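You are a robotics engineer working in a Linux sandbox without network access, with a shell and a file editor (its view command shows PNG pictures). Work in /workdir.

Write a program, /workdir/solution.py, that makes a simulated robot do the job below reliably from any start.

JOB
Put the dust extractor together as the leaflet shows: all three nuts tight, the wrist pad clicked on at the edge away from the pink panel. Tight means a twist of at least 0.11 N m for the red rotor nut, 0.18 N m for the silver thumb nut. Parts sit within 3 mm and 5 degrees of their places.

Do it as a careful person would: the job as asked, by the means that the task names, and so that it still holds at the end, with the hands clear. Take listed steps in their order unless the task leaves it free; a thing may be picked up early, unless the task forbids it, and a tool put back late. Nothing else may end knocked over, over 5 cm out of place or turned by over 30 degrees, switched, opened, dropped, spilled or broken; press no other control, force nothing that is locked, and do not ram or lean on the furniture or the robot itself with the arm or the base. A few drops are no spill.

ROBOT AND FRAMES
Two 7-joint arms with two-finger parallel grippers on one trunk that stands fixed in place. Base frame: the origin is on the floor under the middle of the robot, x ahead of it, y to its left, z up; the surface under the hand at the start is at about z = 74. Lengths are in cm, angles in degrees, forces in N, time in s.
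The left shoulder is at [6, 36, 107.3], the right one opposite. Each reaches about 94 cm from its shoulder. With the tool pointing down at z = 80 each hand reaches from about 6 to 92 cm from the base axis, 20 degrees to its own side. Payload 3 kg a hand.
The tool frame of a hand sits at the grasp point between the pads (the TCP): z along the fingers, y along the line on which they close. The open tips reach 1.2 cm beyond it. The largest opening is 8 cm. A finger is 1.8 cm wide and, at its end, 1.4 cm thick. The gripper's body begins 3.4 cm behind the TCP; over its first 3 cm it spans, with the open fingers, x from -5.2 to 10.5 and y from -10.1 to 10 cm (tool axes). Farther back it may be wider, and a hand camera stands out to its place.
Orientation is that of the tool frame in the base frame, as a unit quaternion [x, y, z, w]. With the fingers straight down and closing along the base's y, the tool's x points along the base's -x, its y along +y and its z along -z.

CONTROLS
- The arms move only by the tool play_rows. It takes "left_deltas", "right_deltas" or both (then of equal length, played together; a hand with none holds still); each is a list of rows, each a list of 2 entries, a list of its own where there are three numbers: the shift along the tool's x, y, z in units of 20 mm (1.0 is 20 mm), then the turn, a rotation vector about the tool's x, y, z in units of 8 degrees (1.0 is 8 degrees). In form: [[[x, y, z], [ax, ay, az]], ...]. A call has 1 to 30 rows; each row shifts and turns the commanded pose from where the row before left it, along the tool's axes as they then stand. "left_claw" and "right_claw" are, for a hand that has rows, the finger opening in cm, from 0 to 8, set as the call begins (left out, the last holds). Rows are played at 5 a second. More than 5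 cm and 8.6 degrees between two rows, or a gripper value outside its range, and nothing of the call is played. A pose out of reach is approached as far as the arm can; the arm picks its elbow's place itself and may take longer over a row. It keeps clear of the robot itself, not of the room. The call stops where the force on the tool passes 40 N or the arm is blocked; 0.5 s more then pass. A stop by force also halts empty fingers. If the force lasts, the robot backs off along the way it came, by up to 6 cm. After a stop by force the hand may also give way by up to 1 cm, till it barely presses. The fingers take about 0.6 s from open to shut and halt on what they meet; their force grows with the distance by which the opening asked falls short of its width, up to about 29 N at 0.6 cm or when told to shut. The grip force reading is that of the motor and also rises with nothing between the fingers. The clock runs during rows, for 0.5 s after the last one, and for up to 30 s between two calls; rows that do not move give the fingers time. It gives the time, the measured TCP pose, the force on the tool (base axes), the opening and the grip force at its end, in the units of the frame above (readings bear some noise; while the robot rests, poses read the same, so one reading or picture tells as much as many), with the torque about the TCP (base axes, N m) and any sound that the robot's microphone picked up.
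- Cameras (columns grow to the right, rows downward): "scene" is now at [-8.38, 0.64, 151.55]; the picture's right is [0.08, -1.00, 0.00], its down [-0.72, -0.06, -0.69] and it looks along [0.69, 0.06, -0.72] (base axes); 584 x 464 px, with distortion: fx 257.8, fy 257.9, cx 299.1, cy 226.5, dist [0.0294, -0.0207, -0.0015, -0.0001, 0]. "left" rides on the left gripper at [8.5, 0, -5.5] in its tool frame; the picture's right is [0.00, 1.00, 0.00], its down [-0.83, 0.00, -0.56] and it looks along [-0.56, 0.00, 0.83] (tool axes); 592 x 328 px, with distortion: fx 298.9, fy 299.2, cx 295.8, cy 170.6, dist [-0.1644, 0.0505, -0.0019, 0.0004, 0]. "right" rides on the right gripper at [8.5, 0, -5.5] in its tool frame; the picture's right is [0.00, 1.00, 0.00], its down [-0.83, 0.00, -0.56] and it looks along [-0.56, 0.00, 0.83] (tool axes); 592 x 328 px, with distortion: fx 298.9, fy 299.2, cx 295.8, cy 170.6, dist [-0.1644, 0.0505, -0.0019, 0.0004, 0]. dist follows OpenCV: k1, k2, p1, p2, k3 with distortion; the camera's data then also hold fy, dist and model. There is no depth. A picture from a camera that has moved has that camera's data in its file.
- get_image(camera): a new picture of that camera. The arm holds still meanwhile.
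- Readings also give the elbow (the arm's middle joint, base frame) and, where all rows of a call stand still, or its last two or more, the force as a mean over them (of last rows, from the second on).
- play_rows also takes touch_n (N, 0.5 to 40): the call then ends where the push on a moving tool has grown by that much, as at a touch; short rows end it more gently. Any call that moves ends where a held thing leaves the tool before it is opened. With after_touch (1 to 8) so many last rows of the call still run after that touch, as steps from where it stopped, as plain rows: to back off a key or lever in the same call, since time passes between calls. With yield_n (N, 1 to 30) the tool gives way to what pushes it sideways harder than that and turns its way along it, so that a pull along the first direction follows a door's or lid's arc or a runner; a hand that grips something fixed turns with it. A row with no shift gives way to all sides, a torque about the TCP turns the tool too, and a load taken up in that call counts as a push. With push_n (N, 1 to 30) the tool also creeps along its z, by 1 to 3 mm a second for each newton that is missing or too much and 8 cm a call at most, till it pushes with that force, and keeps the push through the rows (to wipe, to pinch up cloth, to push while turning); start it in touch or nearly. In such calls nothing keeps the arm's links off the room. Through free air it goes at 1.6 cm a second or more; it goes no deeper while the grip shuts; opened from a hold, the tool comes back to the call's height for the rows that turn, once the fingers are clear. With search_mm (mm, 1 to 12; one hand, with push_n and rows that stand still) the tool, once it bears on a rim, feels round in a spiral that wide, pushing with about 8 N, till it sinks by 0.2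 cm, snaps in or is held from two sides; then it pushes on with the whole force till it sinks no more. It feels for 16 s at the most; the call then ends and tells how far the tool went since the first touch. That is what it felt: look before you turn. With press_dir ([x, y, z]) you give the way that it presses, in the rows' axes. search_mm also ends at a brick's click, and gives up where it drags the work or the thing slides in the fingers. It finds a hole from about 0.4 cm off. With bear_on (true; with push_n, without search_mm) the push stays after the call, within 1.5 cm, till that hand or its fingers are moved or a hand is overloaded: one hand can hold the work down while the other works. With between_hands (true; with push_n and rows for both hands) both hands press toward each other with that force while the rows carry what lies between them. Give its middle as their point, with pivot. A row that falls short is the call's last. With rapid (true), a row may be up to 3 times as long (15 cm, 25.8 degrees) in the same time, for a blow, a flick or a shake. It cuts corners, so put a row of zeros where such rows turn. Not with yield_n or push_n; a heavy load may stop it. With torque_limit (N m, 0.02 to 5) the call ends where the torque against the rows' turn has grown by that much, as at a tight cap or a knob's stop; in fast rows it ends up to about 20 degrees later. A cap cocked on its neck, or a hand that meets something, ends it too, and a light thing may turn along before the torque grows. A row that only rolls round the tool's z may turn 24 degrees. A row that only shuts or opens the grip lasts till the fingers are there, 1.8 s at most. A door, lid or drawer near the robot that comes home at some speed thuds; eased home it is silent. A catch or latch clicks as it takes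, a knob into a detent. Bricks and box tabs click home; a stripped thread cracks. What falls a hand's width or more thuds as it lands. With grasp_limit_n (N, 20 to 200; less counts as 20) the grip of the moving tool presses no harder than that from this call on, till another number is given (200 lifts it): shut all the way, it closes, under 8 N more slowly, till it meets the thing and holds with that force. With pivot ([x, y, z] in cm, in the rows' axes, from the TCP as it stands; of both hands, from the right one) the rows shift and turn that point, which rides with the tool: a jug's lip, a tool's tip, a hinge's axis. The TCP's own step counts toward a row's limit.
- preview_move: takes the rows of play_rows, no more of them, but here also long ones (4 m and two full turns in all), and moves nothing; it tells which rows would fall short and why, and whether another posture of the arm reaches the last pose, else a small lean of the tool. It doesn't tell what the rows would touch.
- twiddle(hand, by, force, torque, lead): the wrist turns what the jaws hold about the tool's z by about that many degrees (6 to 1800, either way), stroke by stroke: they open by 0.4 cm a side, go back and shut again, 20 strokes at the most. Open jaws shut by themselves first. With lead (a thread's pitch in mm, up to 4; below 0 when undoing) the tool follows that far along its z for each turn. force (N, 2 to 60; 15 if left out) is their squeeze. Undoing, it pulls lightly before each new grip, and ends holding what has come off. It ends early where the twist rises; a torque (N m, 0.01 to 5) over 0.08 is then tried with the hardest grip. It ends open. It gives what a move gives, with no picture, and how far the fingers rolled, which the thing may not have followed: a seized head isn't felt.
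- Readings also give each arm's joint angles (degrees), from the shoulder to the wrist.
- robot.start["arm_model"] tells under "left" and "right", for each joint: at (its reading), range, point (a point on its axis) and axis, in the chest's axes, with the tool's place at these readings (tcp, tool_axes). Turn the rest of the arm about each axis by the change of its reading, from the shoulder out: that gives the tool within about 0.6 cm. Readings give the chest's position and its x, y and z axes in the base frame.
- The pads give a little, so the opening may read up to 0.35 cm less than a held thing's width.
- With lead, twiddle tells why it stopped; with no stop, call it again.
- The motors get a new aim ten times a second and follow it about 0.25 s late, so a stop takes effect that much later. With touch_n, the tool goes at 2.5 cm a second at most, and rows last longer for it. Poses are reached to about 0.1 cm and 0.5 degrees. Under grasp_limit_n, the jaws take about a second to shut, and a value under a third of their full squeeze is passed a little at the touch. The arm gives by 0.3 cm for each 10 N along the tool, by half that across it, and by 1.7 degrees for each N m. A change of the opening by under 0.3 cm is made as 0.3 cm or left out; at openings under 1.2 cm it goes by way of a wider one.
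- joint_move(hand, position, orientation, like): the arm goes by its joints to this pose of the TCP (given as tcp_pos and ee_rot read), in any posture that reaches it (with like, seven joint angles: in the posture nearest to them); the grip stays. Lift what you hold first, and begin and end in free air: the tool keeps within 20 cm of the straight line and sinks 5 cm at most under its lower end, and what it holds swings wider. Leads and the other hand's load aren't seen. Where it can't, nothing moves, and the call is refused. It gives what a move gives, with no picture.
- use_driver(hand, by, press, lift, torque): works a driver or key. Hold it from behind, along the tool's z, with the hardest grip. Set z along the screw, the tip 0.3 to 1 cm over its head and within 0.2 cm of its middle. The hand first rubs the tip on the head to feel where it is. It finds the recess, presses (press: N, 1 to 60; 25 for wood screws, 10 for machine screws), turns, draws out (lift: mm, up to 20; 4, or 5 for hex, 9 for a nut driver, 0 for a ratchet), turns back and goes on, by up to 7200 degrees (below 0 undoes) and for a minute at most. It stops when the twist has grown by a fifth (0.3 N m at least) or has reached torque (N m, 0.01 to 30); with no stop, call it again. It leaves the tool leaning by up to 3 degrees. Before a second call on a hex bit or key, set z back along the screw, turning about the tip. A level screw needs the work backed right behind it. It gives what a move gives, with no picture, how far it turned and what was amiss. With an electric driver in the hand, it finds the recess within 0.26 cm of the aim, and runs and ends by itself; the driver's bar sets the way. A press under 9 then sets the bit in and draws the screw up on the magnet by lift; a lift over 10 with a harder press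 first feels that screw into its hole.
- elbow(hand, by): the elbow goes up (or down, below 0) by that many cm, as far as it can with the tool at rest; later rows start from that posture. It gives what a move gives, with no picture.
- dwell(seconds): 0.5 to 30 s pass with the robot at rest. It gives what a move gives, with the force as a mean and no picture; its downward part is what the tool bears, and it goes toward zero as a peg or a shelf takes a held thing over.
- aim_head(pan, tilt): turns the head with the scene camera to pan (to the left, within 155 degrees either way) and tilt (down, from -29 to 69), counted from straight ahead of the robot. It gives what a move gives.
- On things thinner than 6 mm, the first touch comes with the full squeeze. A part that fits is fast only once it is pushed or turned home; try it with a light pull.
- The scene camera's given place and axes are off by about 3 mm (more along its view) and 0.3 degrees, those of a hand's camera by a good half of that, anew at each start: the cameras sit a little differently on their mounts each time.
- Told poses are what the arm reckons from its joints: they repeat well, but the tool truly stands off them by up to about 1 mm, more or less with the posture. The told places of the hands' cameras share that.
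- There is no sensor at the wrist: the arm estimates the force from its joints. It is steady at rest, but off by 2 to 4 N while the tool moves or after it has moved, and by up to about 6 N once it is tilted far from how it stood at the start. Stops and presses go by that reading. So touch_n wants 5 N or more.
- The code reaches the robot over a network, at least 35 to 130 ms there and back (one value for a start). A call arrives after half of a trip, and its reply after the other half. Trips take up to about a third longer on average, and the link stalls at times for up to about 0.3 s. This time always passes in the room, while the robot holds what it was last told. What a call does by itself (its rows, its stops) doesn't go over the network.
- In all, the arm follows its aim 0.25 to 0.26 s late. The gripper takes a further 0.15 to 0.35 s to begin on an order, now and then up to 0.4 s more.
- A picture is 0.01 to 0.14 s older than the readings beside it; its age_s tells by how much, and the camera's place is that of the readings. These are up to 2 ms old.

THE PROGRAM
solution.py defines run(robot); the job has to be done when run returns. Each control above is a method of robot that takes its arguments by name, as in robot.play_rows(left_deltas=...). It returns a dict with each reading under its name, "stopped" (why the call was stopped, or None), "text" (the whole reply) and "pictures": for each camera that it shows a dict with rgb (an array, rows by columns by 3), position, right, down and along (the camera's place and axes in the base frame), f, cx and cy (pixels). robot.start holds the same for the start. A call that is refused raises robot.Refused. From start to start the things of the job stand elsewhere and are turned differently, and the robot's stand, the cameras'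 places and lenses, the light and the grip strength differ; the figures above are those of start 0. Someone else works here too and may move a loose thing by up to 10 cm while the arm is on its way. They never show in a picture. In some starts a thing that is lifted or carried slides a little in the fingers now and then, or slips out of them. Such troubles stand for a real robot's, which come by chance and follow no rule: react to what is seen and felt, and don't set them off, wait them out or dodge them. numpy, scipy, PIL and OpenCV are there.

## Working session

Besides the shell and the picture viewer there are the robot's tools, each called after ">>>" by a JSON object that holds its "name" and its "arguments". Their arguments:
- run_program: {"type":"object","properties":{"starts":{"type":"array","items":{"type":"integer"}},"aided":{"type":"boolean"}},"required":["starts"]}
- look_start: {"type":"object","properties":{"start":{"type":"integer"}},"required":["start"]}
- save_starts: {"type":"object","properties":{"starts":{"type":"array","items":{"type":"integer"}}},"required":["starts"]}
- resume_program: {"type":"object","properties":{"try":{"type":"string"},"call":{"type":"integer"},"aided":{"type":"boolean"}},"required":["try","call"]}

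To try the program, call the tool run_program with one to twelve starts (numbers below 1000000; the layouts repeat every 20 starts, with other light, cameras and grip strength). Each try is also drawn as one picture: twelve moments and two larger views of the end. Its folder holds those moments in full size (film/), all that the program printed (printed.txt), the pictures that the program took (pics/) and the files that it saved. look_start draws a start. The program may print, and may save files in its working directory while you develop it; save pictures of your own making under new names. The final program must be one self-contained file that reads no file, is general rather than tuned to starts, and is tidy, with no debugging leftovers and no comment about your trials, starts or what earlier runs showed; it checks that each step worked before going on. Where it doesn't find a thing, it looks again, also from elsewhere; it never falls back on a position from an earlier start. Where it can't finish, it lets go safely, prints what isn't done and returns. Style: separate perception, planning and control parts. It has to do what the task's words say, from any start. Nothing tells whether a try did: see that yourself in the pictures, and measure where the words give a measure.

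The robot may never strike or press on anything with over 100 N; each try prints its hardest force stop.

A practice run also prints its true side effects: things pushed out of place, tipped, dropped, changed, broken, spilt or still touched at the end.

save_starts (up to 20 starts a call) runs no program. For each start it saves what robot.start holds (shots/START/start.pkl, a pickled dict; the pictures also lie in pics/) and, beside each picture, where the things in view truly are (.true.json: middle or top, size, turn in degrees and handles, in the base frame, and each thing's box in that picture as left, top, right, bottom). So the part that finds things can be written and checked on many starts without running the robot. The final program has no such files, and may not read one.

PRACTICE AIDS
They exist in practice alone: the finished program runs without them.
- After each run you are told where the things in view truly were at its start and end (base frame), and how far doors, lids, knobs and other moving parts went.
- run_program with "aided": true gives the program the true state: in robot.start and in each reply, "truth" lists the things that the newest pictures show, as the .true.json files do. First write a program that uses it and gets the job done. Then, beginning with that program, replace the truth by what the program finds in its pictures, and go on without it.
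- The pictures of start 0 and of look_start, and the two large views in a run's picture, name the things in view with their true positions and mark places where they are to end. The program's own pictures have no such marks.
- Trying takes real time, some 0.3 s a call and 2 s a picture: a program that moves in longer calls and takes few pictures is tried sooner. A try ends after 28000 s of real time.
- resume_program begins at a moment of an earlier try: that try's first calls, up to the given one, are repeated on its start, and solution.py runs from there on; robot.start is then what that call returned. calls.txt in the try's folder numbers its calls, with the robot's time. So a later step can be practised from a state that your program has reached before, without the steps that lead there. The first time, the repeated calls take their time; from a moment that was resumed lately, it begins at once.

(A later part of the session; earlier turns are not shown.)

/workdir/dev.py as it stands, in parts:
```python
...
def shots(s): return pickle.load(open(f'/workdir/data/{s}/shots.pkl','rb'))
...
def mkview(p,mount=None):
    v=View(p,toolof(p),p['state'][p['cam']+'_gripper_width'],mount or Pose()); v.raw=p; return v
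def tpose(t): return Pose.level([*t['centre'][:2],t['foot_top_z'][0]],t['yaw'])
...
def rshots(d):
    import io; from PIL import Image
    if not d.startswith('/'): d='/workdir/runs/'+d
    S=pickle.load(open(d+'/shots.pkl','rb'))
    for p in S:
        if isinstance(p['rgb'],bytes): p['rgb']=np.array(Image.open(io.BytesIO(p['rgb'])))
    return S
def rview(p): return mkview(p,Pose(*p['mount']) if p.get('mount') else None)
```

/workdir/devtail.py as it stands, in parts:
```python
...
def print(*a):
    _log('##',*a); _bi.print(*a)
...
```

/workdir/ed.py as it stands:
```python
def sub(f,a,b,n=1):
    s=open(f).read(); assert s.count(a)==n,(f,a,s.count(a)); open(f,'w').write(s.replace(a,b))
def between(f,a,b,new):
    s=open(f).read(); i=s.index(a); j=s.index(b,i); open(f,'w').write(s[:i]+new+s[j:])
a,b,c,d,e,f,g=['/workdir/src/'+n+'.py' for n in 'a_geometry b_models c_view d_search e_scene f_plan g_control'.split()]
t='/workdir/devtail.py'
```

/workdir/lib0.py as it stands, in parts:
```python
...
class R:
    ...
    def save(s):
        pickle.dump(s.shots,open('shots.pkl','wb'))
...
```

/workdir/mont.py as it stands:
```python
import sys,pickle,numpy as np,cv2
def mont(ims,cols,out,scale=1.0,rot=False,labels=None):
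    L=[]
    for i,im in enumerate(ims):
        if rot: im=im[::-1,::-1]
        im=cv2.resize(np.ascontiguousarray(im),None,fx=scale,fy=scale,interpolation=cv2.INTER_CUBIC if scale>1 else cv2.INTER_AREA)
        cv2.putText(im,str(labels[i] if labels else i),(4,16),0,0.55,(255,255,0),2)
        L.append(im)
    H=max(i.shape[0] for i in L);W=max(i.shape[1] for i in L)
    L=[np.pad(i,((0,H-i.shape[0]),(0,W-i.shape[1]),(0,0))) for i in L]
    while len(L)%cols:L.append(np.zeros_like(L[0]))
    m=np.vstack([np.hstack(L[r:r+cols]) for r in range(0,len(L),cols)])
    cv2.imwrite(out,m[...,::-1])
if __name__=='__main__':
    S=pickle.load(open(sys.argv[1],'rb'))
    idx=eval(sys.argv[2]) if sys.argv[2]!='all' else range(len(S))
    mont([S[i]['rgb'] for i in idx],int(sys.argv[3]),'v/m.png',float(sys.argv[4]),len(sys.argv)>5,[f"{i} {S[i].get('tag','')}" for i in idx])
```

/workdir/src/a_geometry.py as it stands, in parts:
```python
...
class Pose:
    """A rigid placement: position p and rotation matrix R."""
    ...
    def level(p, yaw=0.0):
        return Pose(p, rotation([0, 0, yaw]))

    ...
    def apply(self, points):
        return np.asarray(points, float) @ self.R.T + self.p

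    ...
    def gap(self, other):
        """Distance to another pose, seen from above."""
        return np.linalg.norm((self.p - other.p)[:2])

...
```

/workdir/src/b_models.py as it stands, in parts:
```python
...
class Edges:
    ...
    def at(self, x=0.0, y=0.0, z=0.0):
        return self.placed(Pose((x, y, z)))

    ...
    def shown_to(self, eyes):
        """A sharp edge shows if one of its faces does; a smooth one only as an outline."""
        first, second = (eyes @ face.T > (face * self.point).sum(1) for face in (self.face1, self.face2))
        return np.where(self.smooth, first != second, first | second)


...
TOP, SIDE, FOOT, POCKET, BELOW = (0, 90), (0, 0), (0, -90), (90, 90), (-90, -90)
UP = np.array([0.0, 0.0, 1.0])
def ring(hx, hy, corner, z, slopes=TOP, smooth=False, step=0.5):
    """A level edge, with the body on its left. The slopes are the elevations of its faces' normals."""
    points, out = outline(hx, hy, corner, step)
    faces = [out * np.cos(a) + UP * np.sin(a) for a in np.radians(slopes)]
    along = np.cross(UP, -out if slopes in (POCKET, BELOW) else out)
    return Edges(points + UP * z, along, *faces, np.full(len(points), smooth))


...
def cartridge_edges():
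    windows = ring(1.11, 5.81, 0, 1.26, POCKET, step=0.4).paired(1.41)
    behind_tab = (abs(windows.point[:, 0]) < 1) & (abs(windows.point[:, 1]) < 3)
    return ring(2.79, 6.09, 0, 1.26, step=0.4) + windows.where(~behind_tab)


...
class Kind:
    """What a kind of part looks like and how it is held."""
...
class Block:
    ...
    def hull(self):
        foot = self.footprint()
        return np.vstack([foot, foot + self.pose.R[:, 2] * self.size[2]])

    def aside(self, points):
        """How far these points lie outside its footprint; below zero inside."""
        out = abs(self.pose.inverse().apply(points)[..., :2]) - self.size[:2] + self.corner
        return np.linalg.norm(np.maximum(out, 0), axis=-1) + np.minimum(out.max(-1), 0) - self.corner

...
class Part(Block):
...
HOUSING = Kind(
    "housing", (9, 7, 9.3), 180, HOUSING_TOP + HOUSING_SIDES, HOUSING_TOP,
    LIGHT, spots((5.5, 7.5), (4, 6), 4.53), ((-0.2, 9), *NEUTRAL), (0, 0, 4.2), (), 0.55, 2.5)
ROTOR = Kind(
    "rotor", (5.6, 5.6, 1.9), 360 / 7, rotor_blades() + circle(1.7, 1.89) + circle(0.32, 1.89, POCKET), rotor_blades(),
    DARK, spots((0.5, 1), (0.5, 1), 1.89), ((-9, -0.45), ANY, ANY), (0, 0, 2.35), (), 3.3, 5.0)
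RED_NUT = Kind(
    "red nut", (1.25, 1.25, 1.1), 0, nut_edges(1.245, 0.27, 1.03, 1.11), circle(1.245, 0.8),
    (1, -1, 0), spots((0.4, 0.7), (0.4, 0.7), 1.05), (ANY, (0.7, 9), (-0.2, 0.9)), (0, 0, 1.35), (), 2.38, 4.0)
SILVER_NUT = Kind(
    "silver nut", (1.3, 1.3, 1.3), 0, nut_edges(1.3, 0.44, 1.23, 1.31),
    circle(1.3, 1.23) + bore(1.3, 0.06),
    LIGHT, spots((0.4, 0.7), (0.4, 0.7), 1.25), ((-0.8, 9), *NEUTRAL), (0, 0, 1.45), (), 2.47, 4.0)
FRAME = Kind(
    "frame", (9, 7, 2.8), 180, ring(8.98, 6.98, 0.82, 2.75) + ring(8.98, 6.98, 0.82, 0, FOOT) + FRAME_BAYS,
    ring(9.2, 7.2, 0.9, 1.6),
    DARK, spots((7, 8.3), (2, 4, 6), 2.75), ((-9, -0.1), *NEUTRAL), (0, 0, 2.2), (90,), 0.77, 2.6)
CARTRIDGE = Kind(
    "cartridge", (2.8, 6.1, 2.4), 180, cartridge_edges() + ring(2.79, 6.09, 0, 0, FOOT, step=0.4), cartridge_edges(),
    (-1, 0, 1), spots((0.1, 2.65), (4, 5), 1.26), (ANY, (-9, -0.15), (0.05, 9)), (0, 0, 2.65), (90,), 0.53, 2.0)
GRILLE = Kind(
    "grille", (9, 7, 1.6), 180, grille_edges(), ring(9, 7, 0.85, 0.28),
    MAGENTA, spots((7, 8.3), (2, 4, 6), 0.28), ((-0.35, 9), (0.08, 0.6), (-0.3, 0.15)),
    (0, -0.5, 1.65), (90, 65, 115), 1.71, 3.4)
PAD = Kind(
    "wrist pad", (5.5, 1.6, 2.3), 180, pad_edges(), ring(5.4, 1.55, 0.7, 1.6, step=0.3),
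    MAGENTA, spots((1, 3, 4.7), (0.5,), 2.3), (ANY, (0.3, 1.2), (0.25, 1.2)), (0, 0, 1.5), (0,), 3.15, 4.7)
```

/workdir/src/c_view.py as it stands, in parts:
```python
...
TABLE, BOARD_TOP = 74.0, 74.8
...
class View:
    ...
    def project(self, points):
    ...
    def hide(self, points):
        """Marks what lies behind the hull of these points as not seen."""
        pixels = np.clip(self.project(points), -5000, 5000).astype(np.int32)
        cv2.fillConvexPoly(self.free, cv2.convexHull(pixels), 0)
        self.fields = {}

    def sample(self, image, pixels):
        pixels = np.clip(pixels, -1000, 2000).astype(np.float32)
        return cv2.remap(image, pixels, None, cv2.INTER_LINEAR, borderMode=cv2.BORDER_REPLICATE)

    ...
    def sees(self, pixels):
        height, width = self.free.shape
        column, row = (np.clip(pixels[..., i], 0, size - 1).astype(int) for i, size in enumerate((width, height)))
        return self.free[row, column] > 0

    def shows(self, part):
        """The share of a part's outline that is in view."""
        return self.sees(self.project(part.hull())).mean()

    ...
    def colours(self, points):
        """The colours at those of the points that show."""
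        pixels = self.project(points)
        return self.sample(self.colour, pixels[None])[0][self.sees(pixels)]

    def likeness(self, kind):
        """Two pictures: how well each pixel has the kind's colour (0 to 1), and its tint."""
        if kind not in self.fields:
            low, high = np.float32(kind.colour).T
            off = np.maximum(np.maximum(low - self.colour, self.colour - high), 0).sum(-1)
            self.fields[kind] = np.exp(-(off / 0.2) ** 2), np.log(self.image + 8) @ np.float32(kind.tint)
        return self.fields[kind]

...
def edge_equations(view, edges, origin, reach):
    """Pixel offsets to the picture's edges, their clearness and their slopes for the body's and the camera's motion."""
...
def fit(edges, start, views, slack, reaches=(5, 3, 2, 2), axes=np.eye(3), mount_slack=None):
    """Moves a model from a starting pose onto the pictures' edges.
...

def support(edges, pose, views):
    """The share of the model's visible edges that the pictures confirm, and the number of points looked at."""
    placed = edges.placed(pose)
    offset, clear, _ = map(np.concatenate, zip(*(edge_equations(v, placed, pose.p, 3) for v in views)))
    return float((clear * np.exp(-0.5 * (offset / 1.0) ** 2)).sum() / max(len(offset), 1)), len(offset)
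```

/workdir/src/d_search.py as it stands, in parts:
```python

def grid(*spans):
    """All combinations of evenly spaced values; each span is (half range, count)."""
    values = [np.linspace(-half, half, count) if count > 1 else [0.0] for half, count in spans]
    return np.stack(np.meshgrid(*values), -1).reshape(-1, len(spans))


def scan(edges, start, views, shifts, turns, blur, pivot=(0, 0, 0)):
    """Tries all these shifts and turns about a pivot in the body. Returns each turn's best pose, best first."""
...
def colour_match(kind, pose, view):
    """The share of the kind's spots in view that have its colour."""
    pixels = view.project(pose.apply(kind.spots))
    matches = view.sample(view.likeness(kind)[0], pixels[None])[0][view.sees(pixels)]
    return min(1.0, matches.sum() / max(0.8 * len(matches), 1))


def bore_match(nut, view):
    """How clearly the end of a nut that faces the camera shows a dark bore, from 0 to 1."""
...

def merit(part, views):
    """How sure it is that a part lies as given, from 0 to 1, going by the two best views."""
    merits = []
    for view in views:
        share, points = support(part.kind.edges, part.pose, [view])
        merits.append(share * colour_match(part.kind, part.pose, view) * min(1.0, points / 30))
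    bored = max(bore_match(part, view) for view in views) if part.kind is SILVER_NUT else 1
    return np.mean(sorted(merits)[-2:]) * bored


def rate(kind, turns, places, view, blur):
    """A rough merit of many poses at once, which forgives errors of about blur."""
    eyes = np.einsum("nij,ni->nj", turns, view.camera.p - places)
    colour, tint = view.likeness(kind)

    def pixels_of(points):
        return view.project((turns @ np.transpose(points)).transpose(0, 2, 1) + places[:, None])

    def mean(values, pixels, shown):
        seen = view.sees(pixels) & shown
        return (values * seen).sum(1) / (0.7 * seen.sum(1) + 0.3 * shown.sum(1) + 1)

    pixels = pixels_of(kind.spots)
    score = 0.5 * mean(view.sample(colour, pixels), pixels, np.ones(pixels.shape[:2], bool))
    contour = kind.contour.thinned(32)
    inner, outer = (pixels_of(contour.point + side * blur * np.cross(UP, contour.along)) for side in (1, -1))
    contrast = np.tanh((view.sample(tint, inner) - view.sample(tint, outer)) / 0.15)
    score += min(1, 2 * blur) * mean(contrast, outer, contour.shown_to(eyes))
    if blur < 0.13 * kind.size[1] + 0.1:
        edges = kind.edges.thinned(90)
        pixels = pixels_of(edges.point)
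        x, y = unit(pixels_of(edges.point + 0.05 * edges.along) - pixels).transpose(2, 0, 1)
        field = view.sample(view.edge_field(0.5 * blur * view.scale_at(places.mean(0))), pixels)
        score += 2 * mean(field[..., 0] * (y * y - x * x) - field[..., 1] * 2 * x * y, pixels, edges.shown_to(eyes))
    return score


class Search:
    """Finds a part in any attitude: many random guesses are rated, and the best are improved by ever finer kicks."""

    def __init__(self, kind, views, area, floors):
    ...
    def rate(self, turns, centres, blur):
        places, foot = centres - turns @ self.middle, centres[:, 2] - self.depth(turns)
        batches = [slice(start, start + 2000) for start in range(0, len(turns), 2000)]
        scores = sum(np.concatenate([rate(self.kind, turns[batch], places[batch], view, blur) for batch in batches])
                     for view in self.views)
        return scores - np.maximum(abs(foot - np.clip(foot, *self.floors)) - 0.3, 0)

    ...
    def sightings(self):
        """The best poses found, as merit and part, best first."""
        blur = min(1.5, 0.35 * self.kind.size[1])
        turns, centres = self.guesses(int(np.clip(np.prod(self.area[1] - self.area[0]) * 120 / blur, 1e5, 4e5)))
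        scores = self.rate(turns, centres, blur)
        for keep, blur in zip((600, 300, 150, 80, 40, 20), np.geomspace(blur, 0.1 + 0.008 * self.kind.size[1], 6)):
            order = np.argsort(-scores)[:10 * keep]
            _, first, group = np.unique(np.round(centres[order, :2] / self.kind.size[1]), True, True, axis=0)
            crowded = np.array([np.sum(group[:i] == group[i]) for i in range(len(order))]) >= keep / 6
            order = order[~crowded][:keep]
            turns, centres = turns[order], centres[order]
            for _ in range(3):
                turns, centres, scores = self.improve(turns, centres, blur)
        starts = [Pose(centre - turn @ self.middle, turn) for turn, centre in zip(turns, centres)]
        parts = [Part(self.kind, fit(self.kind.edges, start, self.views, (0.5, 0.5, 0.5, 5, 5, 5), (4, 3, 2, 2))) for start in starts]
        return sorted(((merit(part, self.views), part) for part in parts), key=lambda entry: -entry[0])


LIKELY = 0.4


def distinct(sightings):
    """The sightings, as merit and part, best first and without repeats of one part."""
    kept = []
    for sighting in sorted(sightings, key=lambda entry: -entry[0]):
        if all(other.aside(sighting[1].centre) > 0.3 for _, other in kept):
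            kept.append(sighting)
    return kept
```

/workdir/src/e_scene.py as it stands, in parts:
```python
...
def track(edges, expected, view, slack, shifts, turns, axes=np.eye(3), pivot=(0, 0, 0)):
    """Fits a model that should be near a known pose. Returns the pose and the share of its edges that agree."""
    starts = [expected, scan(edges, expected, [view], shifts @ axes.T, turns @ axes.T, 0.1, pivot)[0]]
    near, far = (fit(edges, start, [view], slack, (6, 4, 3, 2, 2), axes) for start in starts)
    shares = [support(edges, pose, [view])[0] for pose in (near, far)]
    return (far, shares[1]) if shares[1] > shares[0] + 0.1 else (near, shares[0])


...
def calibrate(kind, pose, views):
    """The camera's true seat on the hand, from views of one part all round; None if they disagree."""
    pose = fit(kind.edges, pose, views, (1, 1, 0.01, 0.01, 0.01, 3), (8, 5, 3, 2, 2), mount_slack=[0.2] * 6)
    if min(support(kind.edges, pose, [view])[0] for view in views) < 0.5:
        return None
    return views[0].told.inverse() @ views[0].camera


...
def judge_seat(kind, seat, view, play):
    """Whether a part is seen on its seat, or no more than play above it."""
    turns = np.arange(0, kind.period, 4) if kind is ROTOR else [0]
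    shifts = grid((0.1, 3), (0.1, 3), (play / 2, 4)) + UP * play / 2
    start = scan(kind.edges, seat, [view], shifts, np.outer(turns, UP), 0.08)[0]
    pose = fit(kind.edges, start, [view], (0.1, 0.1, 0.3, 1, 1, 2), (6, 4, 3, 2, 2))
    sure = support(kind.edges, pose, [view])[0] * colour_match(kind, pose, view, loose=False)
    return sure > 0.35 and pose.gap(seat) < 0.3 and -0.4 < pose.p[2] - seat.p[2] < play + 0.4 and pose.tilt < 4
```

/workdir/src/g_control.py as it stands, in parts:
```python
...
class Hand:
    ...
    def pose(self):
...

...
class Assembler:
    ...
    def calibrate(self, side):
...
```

```bash
cd /workdir && export OMP_NUM_THREADS=1 OPENBLAS_NUM_THREADS=1 && cat > t17.py <<'E'
from dev import *
import os,time
NM={'red nut':'red rotor nut','silver nut':'silver thumb nut'}
def survey(n):
    f=f'/workdir/data/survey{n}.pkl'
    if os.path.exists(f): return pickle.load(open(f,'rb'))
    ds=[d for d in sorted(glob.glob(f'/workdir/runs/02*_start{n}')) if os.path.exists(d+'/shots.pkl')]
    for d in ds[::-1]:
        S=rshots(d); m={p['cam']:p['mount'] for p in S if p.get('mount')}
        P=[p for p in S if p['tag'].startswith('survey')][:6]
        if len(P)==6 and P[0].get('truth'):
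            for c in ('left','right'):
                if c not in m:
                    V=[mkview(p) for p in S if p['tag']=='calibrate' and p['cam']==c][:4]
                    h=tpose([t for v in V for t in v.raw['truth'] if t['name'].endswith('housing')][0]); h.p[2]=74
                    q=calibrate(HOUSING,h,V); m[c]=(q.p,q.R)
            for p in P: p['mount']=m[p['cam']]
            pickle.dump(P,open(f,'wb')); return P
def truths(P):
    T={}
    for p in P:
        for t in p['truth']: T[(t['name'],tuple(np.round(t['centre'][:2])))]=t
    return list(T.values())
if __name__=='__main__':
    for n in range(20):
        P=survey(n)
        if not P: print(n,'none'); continue
        print(n,' '.join('%s(%.0f,%.0f)'%(t['name'].split()[-1][:5],*t['centre'][:2]) for t in truths(P) if any(w in t['name'] for w in('nut','housing','rotor','frame','cartr','grille','pad','board'))))
    P=survey(3)
    from PIL import Image
    Image.fromarray(np.vstack([np.hstack([p['rgb'][::-1,::-1] for p in P[i:i+3]]) for i in (0,3)])).save('v/a.png')
E
python3 t17.py
```

```text
0 housi(73,4) rotor(52,28) frame(73,35) cartr(56,-10) cartr(57,-21) grill(77,-20) nut(50,41) nut(58,43) nut(63,46) pad(57,-29) board(66,-20) board(65,35)
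1 housi(64,0) rotor(56,17) frame(74,24) cartr(56,-21) cartr(56,-30) grill(74,-24) nut(50,33) nut(58,31) nut(64,31) pad(61,-40) board(65,-29) board(66,24)
2 housi(71,-8) rotor(57,16) frame(78,17) cartr(62,-25) cartr(61,-34) grill(80,-37) nut(58,28) nut(63,28) nut(69,29) pad(61,-42) board(70,-33) board(71,20)
3 housi(63,-2) rotor(47,22) frame(64,25) cartr(46,-22) cartr(47,-31) grill(69,-32) nut(40,32) nut(48,32) nut(53,37) pad(47,-39) board(56,-30) board(56,25)
4 housi(68,-10) rotor(51,10) frame(74,20) cartr(57,-27) cartr(57,-36) grill(77,-38) nut(50,22) nut(58,28) nut(64,28) pad(57,-44) board(66,-35) board(66,20)
5 housi(74,3) rotor(57,21) frame(73,30) cartr(56,-15) cartr(57,-26) grill(74,-25) nut(49,38) nut(58,37) nut(62,40) pad(57,-34) board(66,-25) board(65,30)
6 housi(70,-9) rotor(50,14) frame(74,20) cartr(58,-27) cartr(57,-36) grill(74,-35) nut(49,26) nut(58,28) nut(64,28) pad(57,-44) board(66,-35) board(66,20)
7 housi(68,-8) rotor(58,13) frame(73,18) cartr(56,-24) cartr(57,-35) grill(76,-38) nut(54,30) nut(58,25) nut(63,25) pad(57,-44) board(66,-35) board(65,18)
8 housi(52,4) rotor(38,27) frame(58,30) cartr(42,-15) cartr(42,-25) grill(59,-24) nut(34,42) nut(43,38) nut(48,38) pad(42,-32) board(51,-23) board(50,30)
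9 housi(67,3) rotor(60,25) frame(79,30) cartr(63,-16) cartr(63,-24) grill(82,-27) nut(56,38) nut(63,38) nut(69,38) pad(67,-34) board(72,-24) board(71,30)
10 housi(68,-4) rotor(57,19) frame(78,20) cartr(61,-24) cartr(62,-36) grill(79,-35) nut(53,32) nut(63,29) nut(69,26) pad(62,-44) board(71,-35) board(70,21)
11 housi(74,-6) rotor(59,14) frame(79,19) cartr(62,-24) cartr(61,-36) grill(81,-38) nut(56,25) nut(63,27) nut(68,31) pad(64,-45) board(70,-35) board(71,20)
12 housi(66,-2) rotor(48,23) frame(69,25) cartr(51,-20) cartr(52,-30) grill(69,-26) nut(48,32) nut(53,32) nut(59,34) pad(51,-38) board(60,-30) board(61,25)
13 housi(57,-2) rotor(42,23) frame(61,28) cartr(41,-19) cartr(42,-31) grill(61,-34) nut(34,34) nut(43,32) nut(49,32) pad(42,-39) board(51,-30) board(51,25)
14 housi(69,-7) rotor(51,14) frame(75,14) cartr(55,-25) cartr(57,-36) grill(74,-35) nut(50,25) nut(58,26) nut(67,27) pad(57,-44) board(66,-35) board(65,17)
15 housi(68,-3) rotor(46,15) frame(69,25) cartr(52,-22) cartr(52,-31) grill(69,-25) nut(50,26) nut(53,32) nut(59,32) pad(52,-39) board(61,-30) board(61,25)
16 none
17 none
18 none
19 none
```

View /workdir/v/a.png

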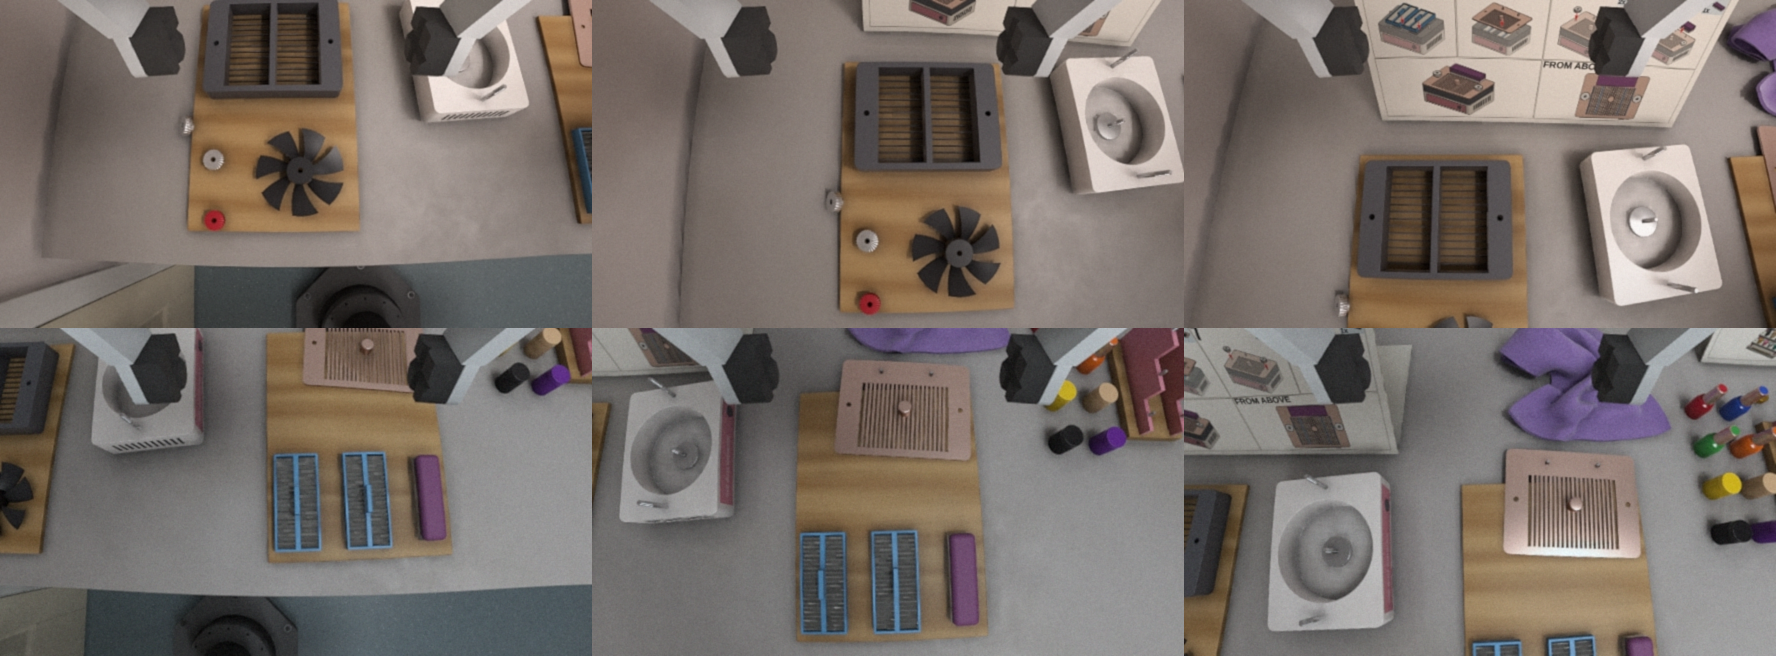

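```bash
cd /workdir && export OMP_NUM_THREADS=1 OPENBLAS_NUM_THREADS=1 && cat > t18.py <<'E'
from t17 import *
def report(k,r,T,n=3):
    out=''
    for m,p in r[:n]:
        TT=[t for t in T if t['name'].endswith(NM.get(k.name,k.name))]
        err=min(np.linalg.norm((p.centre-t['centre'])[:2]) for t in TT)
        out+=' | %.2f t%.0f '%(m,p.pose.tilt)+('e%.1f'%err if err<1.0 else 'FALSE%s'%np.round(p.centre))
    return out
if __name__=='__main__':
  for n in map(int,sys.argv[1:]):
    P=survey(n); T=truths(P); V=[rview(p) for p in P]; G=[V[:3],V[3:]]
    A=[[[30,-12],[90,55]],[[30,-55],[90,12]]]
    for k in (HOUSING,FRAME,GRILLE,CARTRIDGE,PAD,ROTOR,RED_NUT,SILVER_NUT):
        t0=time.time()
        r=distinct(sum([Search(k,g,a,(TABLE,TABLE if k is HOUSING else BOARD_TOP)).sightings() for g,a in zip(G,A)],[]))
        print(n,k.name,'%.0fs'%(time.time()-t0),report(k,r,T),flush=True)
        for m,p in r[:2 if k in(CARTRIDGE,SILVER_NUT) else 1]:
            for v in V: v.hide(p.hull())
E
(python3 t18.py 3 8 > o1.txt &  python3 t18.py 11 0 > o2.txt; wait); cat o1.txt o2.txt
```

```text
3 housing 14s  | 0.88 t0 e0.0 | 0.30 t3 FALSE[ 63. -11.  79.] | 0.25 t0 FALSE[48. -1. 79.]
3 frame 14s  | 0.85 t1 e0.0 | 0.47 t13 FALSE[ 44. -26.  77.] | 0.45 t19 FALSE[62. -1. 78.]
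3 grille 13s  | 0.87 t0 e0.1 | 0.33 t21 FALSE[60.  8. 78.] | 0.29 t4 FALSE[ 47. -35.  76.]
3 cartridge 12s  | 0.87 t3 e0.1 | 0.85 t1 e0.2 | 0.21 t5 FALSE[ 52. -27.  76.]
3 wrist pad 13s  | 0.83 t20 e0.2 | 0.00 t167 FALSE[66. 38. 74.] | 0.00 t168 FALSE[48. 37. 75.]
3 rotor 10s  | 0.76 t1 e0.1 | 0.32 t72 FALSE[61. 33. 80.] | 0.25 t27 FALSE[63. 11. 78.]
3 red nut 12s  | 0.78 t5 e0.1 | 0.22 t42 FALSE[ 83. -53.  76.] | 0.02 t64 FALSE[79. 24. 76.]
3 silver nut 13s  | 0.86 t8 e0.1 | 0.39 t30 e0.2 | 0.02 t87 FALSE[ 52. -18.  76.]
8 housing 13s  | 0.90 t0 e0.1 | 0.30 t8 FALSE[ 58. -24.  79.] | 0.18 t1 FALSE[61. -8. 79.]
8 frame 13s  | 0.89 t0 e0.0 | 0.46 t42 FALSE[ 63. -52.  83.] | 0.45 t12 FALSE[53.  6. 76.]
8 grille 12s  | 0.82 t0 e0.1 | 0.34 t69 FALSE[64. 14. 84.] | 0.23 t23 FALSE[67.  1. 78.]
8 cartridge 11s  | 0.41 t49 FALSE[40. -8. 80.] | 0.24 t2 FALSE[ 50. -16.  76.] | 0.07 t86 FALSE[ 74. -54.  78.]
8 wrist pad 12s  | 0.78 t9 e0.1 | 0.49 t67 FALSE[ 58. -53.  79.] | 0.44 t75 FALSE[77. -4. 79.]
8 rotor 10s  | 0.80 t1 e0.1 | 0.69 t61 FALSE[56. 38. 78.] | 0.24 t80 FALSE[58. 10. 80.]
8 red nut 12s  | 0.27 t28 FALSE[ 59. -55.  74.] | 0.23 t21 e0.4 | 0.23 t34 FALSE[ 78. -48.  76.]
8 silver nut 13s  | 0.81 t14 e0.1 | 0.80 t13 e0.2 | 0.00 t130 FALSE[65. -9. 76.]
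11 housing 13s  | 0.84 t0 e0.1 | 0.30 t9 FALSE[ 60. -41.  79.] | 0.26 t6 FALSE[57. 40. 78.]
11 frame 14s  | 0.85 t0 e0.1 | 0.23 t49 FALSE[58. 13. 83.] | 0.23 t41 FALSE[ 61. -20.  79.]
11 grille 14s  | 0.86 t0 e0.2 | 0.44 t53 FALSE[ 67. -44.  81.] | 0.27 t1 FALSE[58. 38. 75.]
11 cartridge 12s  | 0.87 t1 e0.2 | 0.86 t1 e0.1 | 0.40 t3 FALSE[ 68. -36.  76.]
11 wrist pad 13s  | 0.78 t21 e0.5 | 0.02 t70 FALSE[54. 24. 80.] | 0.01 t16 FALSE[60. 27. 75.]
11 rotor 10s  | 0.85 t0 e0.0 | 0.22 t54 FALSE[76. 28. 79.] | 0.18 t75 FALSE[59.  7. 79.]
11 red nut 12s  | 0.82 t5 e0.1 | 0.00 t76 FALSE[56. 31. 75.] | 0.00 t75 FALSE[64. 30. 75.]
11 silver nut 13s  | 0.87 t9 e0.2 | 0.58 t45 e0.1 | 0.00 t75 FALSE[56. 31. 75.]
0 housing 13s  | 0.86 t0 e0.2 | 0.28 t13 FALSE[ 53. -27.  81.] | 0.25 t4 FALSE[ 53. -37.  80.]
0 frame 13s  | 0.81 t0 e0.2 | 0.43 t4 FALSE[ 49. -11.  75.] | 0.30 t6 FALSE[ 56. -21.  76.]
0 grille 13s  | 0.91 t0 e0.1 | 0.35 t13 FALSE[ 54. -25.  75.] | 0.31 t12 FALSE[ 51. -36.  76.]
0 cartridge 12s  | 0.89 t0 e0.1 | 0.86 t0 e0.1 | 0.52 t2 FALSE[ 49. -21.  76.]
0 wrist pad 12s  | 0.82 t7 e0.1 | 0.42 t46 FALSE[89.  9. 80.] | 0.19 t59 FALSE[49. 38. 79.]
0 rotor 10s  | 0.72 t0 e0.1 | 0.27 t58 FALSE[60. -3. 80.] | 0.25 t82 FALSE[ 58. -14.  80.]
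0 red nut 12s  | 0.78 t3 e0.1 | 0.20 t44 FALSE[ 76. -53.  75.] | 0.00 t164 FALSE[ 52. -28.  75.]
0 silver nut 13s  | 0.75 t14 e0.2 | 0.00 t129 FALSE[63. -7. 75.] | 0.00 t127 FALSE[60. -6. 76.]
```

```bash
cd /workdir && export OMP_NUM_THREADS=1 OPENBLAS_NUM_THREADS=1 && python3 - <<'E'
from t18 import *
from PIL import Image
P=survey(8); Q=survey(0)
Image.fromarray(np.vstack([np.hstack([p['rgb'][::-1,::-1] for p in R]) for R in (P[:3],P[3:],Q[:3])])).save('v/a.png')
V=[rview(p) for p in P]
for t in truths(P):
    if 'cartr' in t['name'] or 'red' in t['name']:
        k=CARTRIDGE if 'cartr' in t['name'] else RED_NUT
        pose=tpose(t); print(t['name'],ps(pose),t['tilt'],[np.round(v.colours(pose.apply(k.spots)).mean(0),2) for v in V if v.shows(Part(k,pose))>0.5])
E
```

```text
filter cartridge (42.20 -15.00 74.80 y-91.00 t0.00) 0 [array([-0.14, -0.25,  0.17], dtype=float32), array([-0.13, -0.26,  0.16], dtype=float32), array([-0.23, -0.26,  0.16], dtype=float32)]
filter cartridge (42.50 -25.10 74.80 y-80.00 t0.00) 0 [array([-0.01, -0.17,  0.12], dtype=float32), array([-0.14, -0.24,  0.15], dtype=float32)]
red rotor nut (34.10 42.10 73.60 y144.00 t0.00) 43 [array([-0.67,  1.01,  0.04], dtype=float32)]
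```

View /workdir/v/a.png

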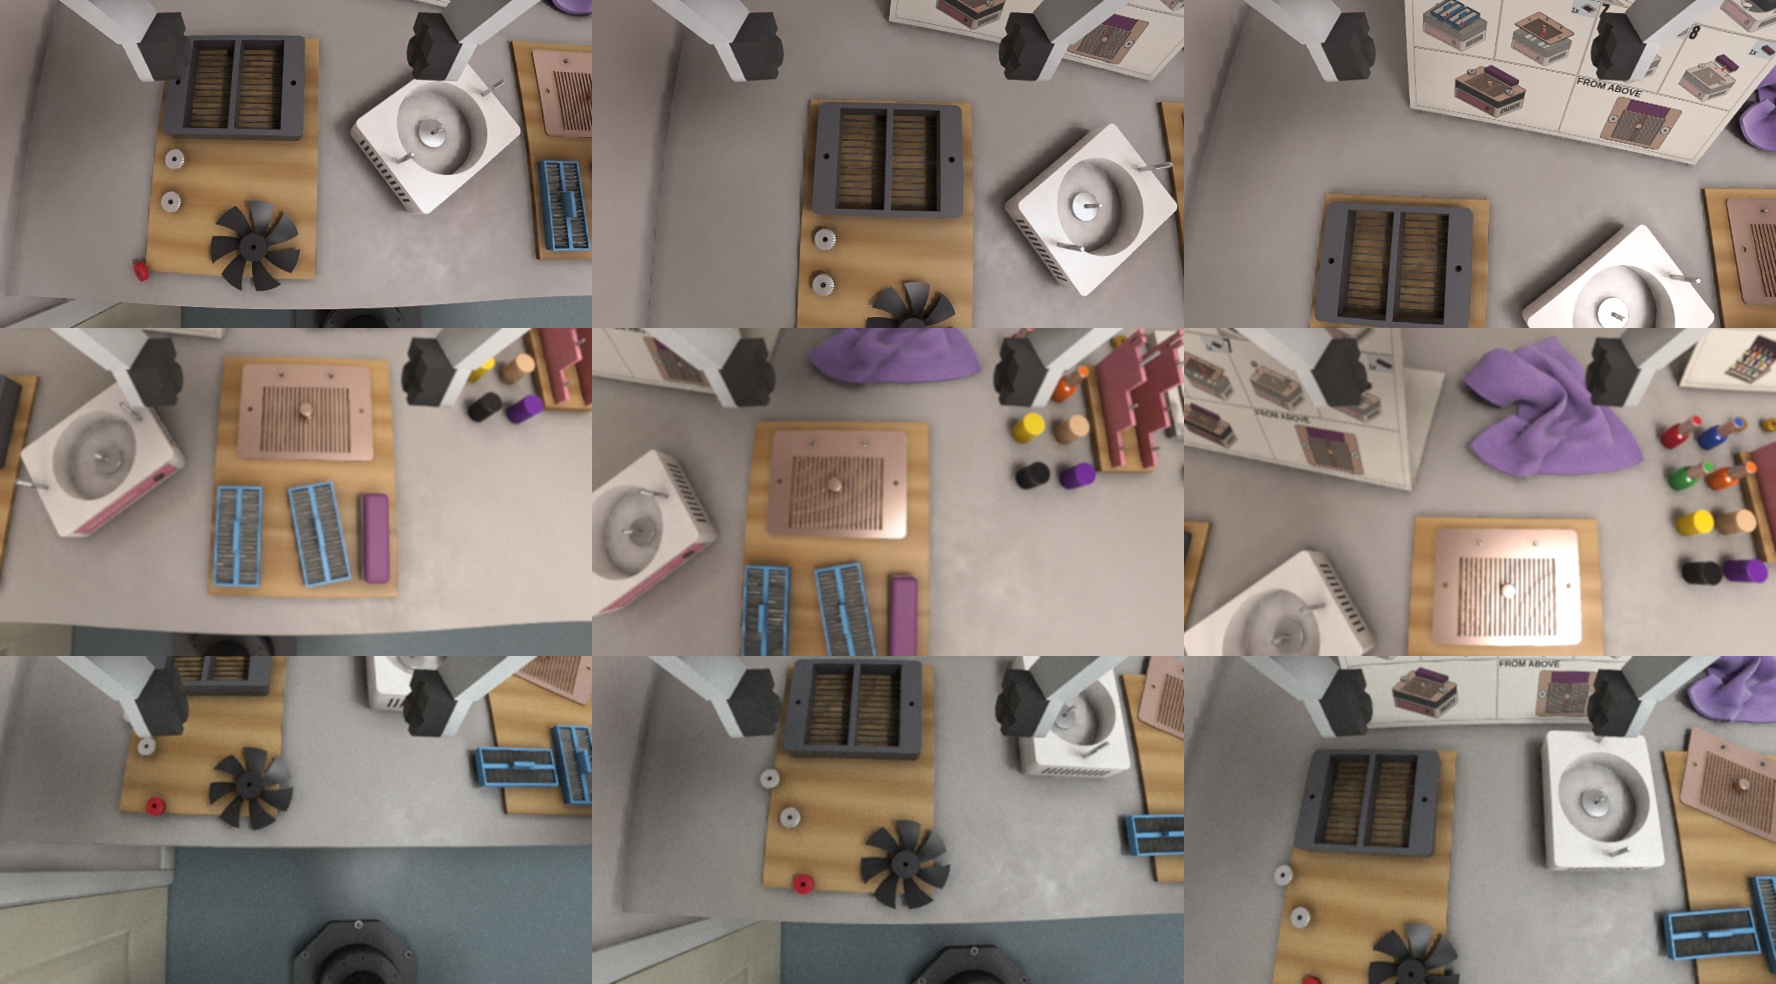

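```bash
cd /workdir && export OMP_NUM_THREADS=1 OPENBLAS_NUM_THREADS=1 && python3 - <<'E'
from ed import *
sub(c,'''def support(edges, pose, views):
    """The share of the model's visible edges that the pictures confirm, and the number of points looked at."""
    placed = edges.placed(pose)
    offset, clear, _ = map(np.concatenate, zip(*(edge_equations(v, placed, pose.p, 3) for v in views)))
    return float((clear * np.exp(-0.5 * (offset / 1.0) ** 2)).sum() / max(len(offset), 1)), len(offset)
''','''def support(edges, pose, view, least=0.0):
    """The share of the model's edges in view that a picture confirms; less if under the least share is in view."""
    placed = edges.placed(pose)
    offset, clear, _ = edge_equations(view, placed, pose.p, 3)
    return float(clear @ np.exp(-0.5 * offset ** 2) / max(len(offset), least * placed.shown_to(view.camera.p).sum(), 1))
''')
between(d,'def merit(','def rate(','''def merit(part, views):
    """How sure it is that a part lies as given, from 0 to 1, going by the better half of the views."""
    kind = part.kind
    merits = sorted(support(kind.edges, part.pose, view, 0.5) * colour_match(kind, part.pose, view) for view in views)
    bored = max(bore_match(part, view) for view in views) if kind is SILVER_NUT else 1
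    return np.mean(merits[-(len(views) // 2 + 1):]) * bored


def distinct(sightings):
    """The sightings, as merit and part, best first and without repeats of one part."""
    kept = []
    for sighting in sorted(sightings, key=lambda entry: -entry[0]):
        if all(other.aside(sighting[1].centre) > 0.3 for _, other in kept):
            kept.append(sighting)
    return kept


def candidates(kind, view, area, floor):
    """Rough level poses at which the picture has the kind's contour, found in a top view of it."""
    cell = np.clip(kind.size[1] / 12, 0.1, 0.3)
    margin = int(kind.radius / cell) + 2
    x, y = np.meshgrid(*(np.arange(a - margin * cell, b + margin * cell, cell) for a, b in zip(*area)), indexing="ij")
    pixels = view.project(np.stack([x, y, np.full_like(x, floor + kind.contour.point[:, 2].mean())], -1))
    blur = 0.4 * cell * view.focal[0] / max(view.camera.p[2] - floor, 10)
    slope = np.stack(np.gradient(view.sample(cv2.GaussianBlur(view.likeness(kind)[1], (0, 0), blur), pixels)), -1)
    slope *= view.sees(pixels)[..., None] / np.sqrt((slope ** 2).sum(-1, keepdims=True) + 0.04 ** 2)
    slope = cv2.GaussianBlur(slope.astype(np.float32), (0, 0), 0.8)

    yaws = np.arange(0, kind.period, 40 / kind.radius) if kind.period else np.zeros(1)
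    scores = []
    for yaw in yaws:
        contour = kind.contour.placed(Pose.level((0, 0, 0), yaw))
        template = np.zeros((2 * margin + 1, 2 * margin + 1, 2), np.float32)
        rows, columns = (np.round(contour.point[:, :2] / cell).astype(int) + margin).T
        np.add.at(template, (rows, columns), np.cross(UP, contour.along)[:, :2] / len(rows))
        scores.append(cv2.matchTemplate(slope, template, cv2.TM_CCORR))
    best, turn = np.max(scores, 0), np.argmax(scores, 0)
    peaks = np.argwhere((best == ndimage.maximum_filter(best, int(kind.size[1] / cell) | 1)) & (best > 0.12))
    peaks = sorted(map(tuple, peaks), key=lambda peak: -best[peak])[:3 if kind.period else 10]
    return [Pose.level([*(area[0] + np.array(peak) * cell), floor], yaws[turn[peak]]) for peak in peaks]


NUT_LEANS = [(0, 0, 0)] + [lean * np.array([np.cos(a), np.sin(a), 0])
                           for lean, count in ((22, 8), (44, 14)) for a in np.arange(count) * 2 * np.pi / count]


def settle(kind, rough, views, depth):
    """Turns a rough pose from the first view, which may be too high by depth, into a fitted part, with its merit."""
    shown = views[:1] + [view for view in views[1:] if view.shows(Part(kind, rough)) > 0.6]
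    towards = views[0].camera.p - rough.p
    if kind.period:
        yaws = grid((0, 1), (0, 1), (25 / kind.radius, 5))
        rough = scan(kind.edges, rough, views[:1], grid((0.75, 7), (0.75, 7), (0, 1)), yaws, 0.12)[0]
        shifts, turns, slack, tries = grid((0.2, 5), (0.2, 5), (0, 1)), yaws / 2, (0.5, 0.5, 0.4, 3, 3, 3), 1
    else:
        shifts, turns, slack, tries = grid((0.6, 9), (0.6, 9), (0, 1)), NUT_LEANS, (0.5, 0.5, 0.2, 10, 10, 0.01), 3
    shifts = np.vstack([shifts - drop * towards / towards[2] for drop in np.arange(0, depth + 0.01, 0.4)])
    starts = scan(kind.edges, rough, shown, shifts, turns, 0.06, UP * kind.size[2] / 2)[:tries]
    parts = [Part(kind, fit(kind.edges, start, shown, slack, (4, 3, 2, 2))) for start in starts]
    return max(((merit(part, views), part) for part in parts), key=lambda entry: entry[0])


def find_level(kind, views, area, floor=BOARD_TOP, depth=BOARD_TOP - TABLE):
    """Parts that rest about level at a floor's height or up to depth lower, as merit and part, best first."""
    sightings = []
    for first in views:
        ordered = [first] + [view for view in views if view is not first]
        for rough in candidates(kind, first, area, floor):
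            known = any(sure > SURE and part.pose.gap(rough) < 1 for sure, part in sightings)
            if not known and colour_match(kind, rough, first) > 0.02:
                sightings.append(settle(kind, rough, ordered, depth))
    return distinct(sightings)


''')
s=open(d).read(); i=s.index('\n\nLIKELY = 0.4'); s=s[:i]
s=s.replace('\n\ndef grid(','\n\nLIKELY, SURE = 0.4, 0.65   # merits of a sighting\n\n\ndef grid(',1)
s=s.replace("return sorted(((merit(part, self.views), part) for part in parts), key=lambda entry: -entry[0])","return distinct((merit(part, self.views), part) for part in parts)")
open(d,'w').write(s)
sub(b,'''CARTRIDGE = Kind(
    "cartridge", (2.8, 6.1, 2.4), 180, cartridge_edges() + ring(2.79, 6.09, 0, 0, FOOT, step=0.4), cartridge_edges(),''','''CARTRIDGE = Kind(
    "cartridge", (2.8, 6.1, 2.4), 180, cartridge_edges() + ring(2.79, 6.09, 0, 0, FOOT, step=0.4), cartridge_edges(),''')
sub(e,"shares = [support(edges, pose, [view])[0] for pose in (near, far)]","shares = [support(edges, pose, view) for pose in (near, far)]")
sub(e,"min(support(kind.edges, pose, [view])[0] for view in views)","min(support(kind.edges, pose, view) for view in views)")
sub(e,"support(kind.edges, pose, [view])[0] * colour_match(kind, pose, view, loose=False)","support(kind.edges, pose, view) * colour_match(kind, pose, view)")
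E
cat > t18.py <<'E'
from t17 import *
def report(k,r,T,n=3):
    out=''
    for m,p in r[:n]:
        TT=[t for t in T if t['name'].endswith(NM.get(k.name,k.name))]
        err=min(np.linalg.norm((p.centre-t['centre'])[:2]) for t in TT)
        out+=' %.2f'%m+(' t%.0f'%p.pose.tilt if p.pose.tilt>12 else '')+('' if err<1.0 else 'F')
    return out
if __name__=='__main__':
  for n in map(int,sys.argv[1:]):
    P=survey(n); T=truths(P); V=[rview(p) for p in P]; G=[V[:3],V[3:]]; t0=time.time(); line=''
    A=np.array([[[25,-12],[92,58]],[[25,-58],[92,12]]])
    for k in (HOUSING,FRAME,GRILLE,CARTRIDGE,CARTRIDGE,PAD,ROTOR,RED_NUT,SILVER_NUT,SILVER_NUT):
        r=distinct(sum([find_level(k,g,a,*((TABLE,0) if k is HOUSING else ())) for g,a in zip(G,A)],[]))
        line+=' |'+k.name[:3]+report(k,r,T,2)
        for v in V: v.hide(r[0][1].hull()) if r else 0
    print(n,'%.0fs'%(time.time()-t0),line,flush=True)
E
(python3 t18.py 0 1 2 3 4 5 6 7 > o1.txt &  python3 t18.py 8 9 10 11 12 13 14 15 > o2.txt; wait); cat o1.txt o2.txt
```

```text
0 23s  |hou 0.84 0.27F |fra 0.81 0.35F |gri 0.76 0.34F |car 0.89 0.86 |car 0.86 0.10F |wri 0.81 0.14F |rot 0.72 0.10F |red 0.77 0.19 t44F |sil 0.76 t14 0.70 |sil 0.70 0.16 t47F
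1 24s  |hou 0.87 0.34F |fra 0.82 0.34F |gri 0.73 0.33F |car 0.87 0.85 |car 0.85 |wri 0.75 0.14F |rot 0.74 0.20F |red 0.78 0.01 t40F |sil 0.84 0.83 |sil 0.83 0.14 t45F
2 25s  |hou 0.79 0.31F |fra 0.73 0.43F |gri 0.71 0.42F |car 0.90 0.85 |car 0.85 0.16F |wri 0.72 0.04F |rot 0.66 0.16F |red 0.76 |sil 0.77 t17 0.76 t19 |sil 0.76 t19 0.26 t43F
3 24s  |hou 0.88 0.29F |fra 0.85 0.42F |gri 0.76 0.33F |car 0.87 0.85 |car 0.85 |wri 0.78 0.45F |rot 0.76 0.18F |red 0.77 0.21 t46F |sil 0.86 0.41 t33 |sil 0.41 t33 0.30 t41F
4 24s  |hou 0.90 0.29F |fra 0.82 0.42F |gri 0.82 0.38F |car 0.90 0.90 |car 0.90 |wri 0.63 0.21F |rot 0.68 0.14F |red 0.71 t13 0.17 t37F |sil 0.83 0.81 |sil 0.81 0.20 t43F
5 24s  |hou 0.82 0.28F |fra 0.86 0.43F |gri 0.83 0.48F |car 0.93 0.87 |car 0.87 |wri 0.88 0.20F |rot 0.75 0.14F |red 0.81 0.19 t47F |sil 0.83 0.78 t17 |sil 0.78 t17 0.24 t44F
6 25s  |hou 0.86 0.29F |fra 0.79 0.36F |gri 0.76 0.40F |car 0.89 0.89 |car 0.89 0.01F |wri 0.75 0.16F |rot 0.69 0.16F |red 0.75 0.02 t43F |sil 0.85 0.82 |sil 0.82 0.22 t44F
7 25s  |hou 0.86 0.28F |fra 0.80 0.32F |gri 0.83 0.36F |car 0.88 0.87 |car 0.87 |wri 0.68 0.03F |rot 0.79 0.14F |red 0.53 0.01 t41F |sil 0.82 0.81 |sil 0.81 0.19 t42F
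8 25s  |hou 0.89 0.24F |fra 0.89 0.37F |gri 0.75 0.26F |car 0.84 0.80 |car 0.80 |wri 0.78 0.21F |rot 0.72 0.13F |red 0.28 t45F 0.26 t42 |sil 0.81 t18 0.80 t15 |sil 0.80 t15 0.29 t33F
9 24s  |hou 0.87 0.24F |fra 0.83 0.39F |gri 0.82 0.37F |car 0.83 0.80 |car 0.80 0.14F |wri 0.75 0.18F |rot 0.76 0.07F |red 0.82 0.18 t45F |sil 0.79 t17 0.75 t12 |sil 0.75 t12 0.14 t22F
10 24s  |hou 0.89 0.29F |fra 0.80 0.33F |gri 0.73 0.41F |car 0.87 0.86 |car 0.86 0.04F |wri 0.71 0.23F |rot 0.77 0.09F |red 0.79 |sil 0.87 0.83 |sil 0.83 0.27 t41F
11 25s  |hou 0.84 0.27F |fra 0.82 0.35F |gri 0.75 0.29F |car 0.88 0.86 |car 0.86 |wri 0.74 t16 0.19F |rot 0.85 0.11F |red 0.82 |sil 0.87 0.50 t30 |sil 0.50 t30 0.25 t42F
12 24s  |hou 0.90 0.26F |fra 0.84 0.39F |gri 0.86 0.36F |car 0.87 0.81 |car 0.81 0.00F |wri 0.78 0.29F |rot 0.72 0.15F |red 0.80 0.20 t48F |sil 0.86 0.84 t14 |sil 0.84 t14 0.16 t20F
13 24s  |hou 0.85 0.27F |fra 0.85 0.35F |gri 0.87 0.34F |car 0.89 0.84 |car 0.84 |wri 0.78 0.45F |rot 0.82 0.18F |red 0.42 0.20 t44F |sil 0.87 0.85 |sil 0.85 0.20 t15F
14 26s  |hou 0.87 0.29F |fra 0.78 0.32F |gri 0.78 0.39F |car 0.87 0.86 |car 0.86 |wri 0.71 0.11F |rot 0.67 0.09F |red 0.79 0.01 t42F |sil 0.82 0.81 |sil 0.81 0.16 t23F
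15 24s  |hou 0.85 0.28F |fra 0.84 0.42F |gri 0.78 0.38F |car 0.89 0.87 |car 0.87 |wri 0.85 0.29F |rot 0.42 0.17F |red 0.76 0.18 t48F |sil 0.84 0.79 t12 |sil 0.79 t12 0.17 t42F
```

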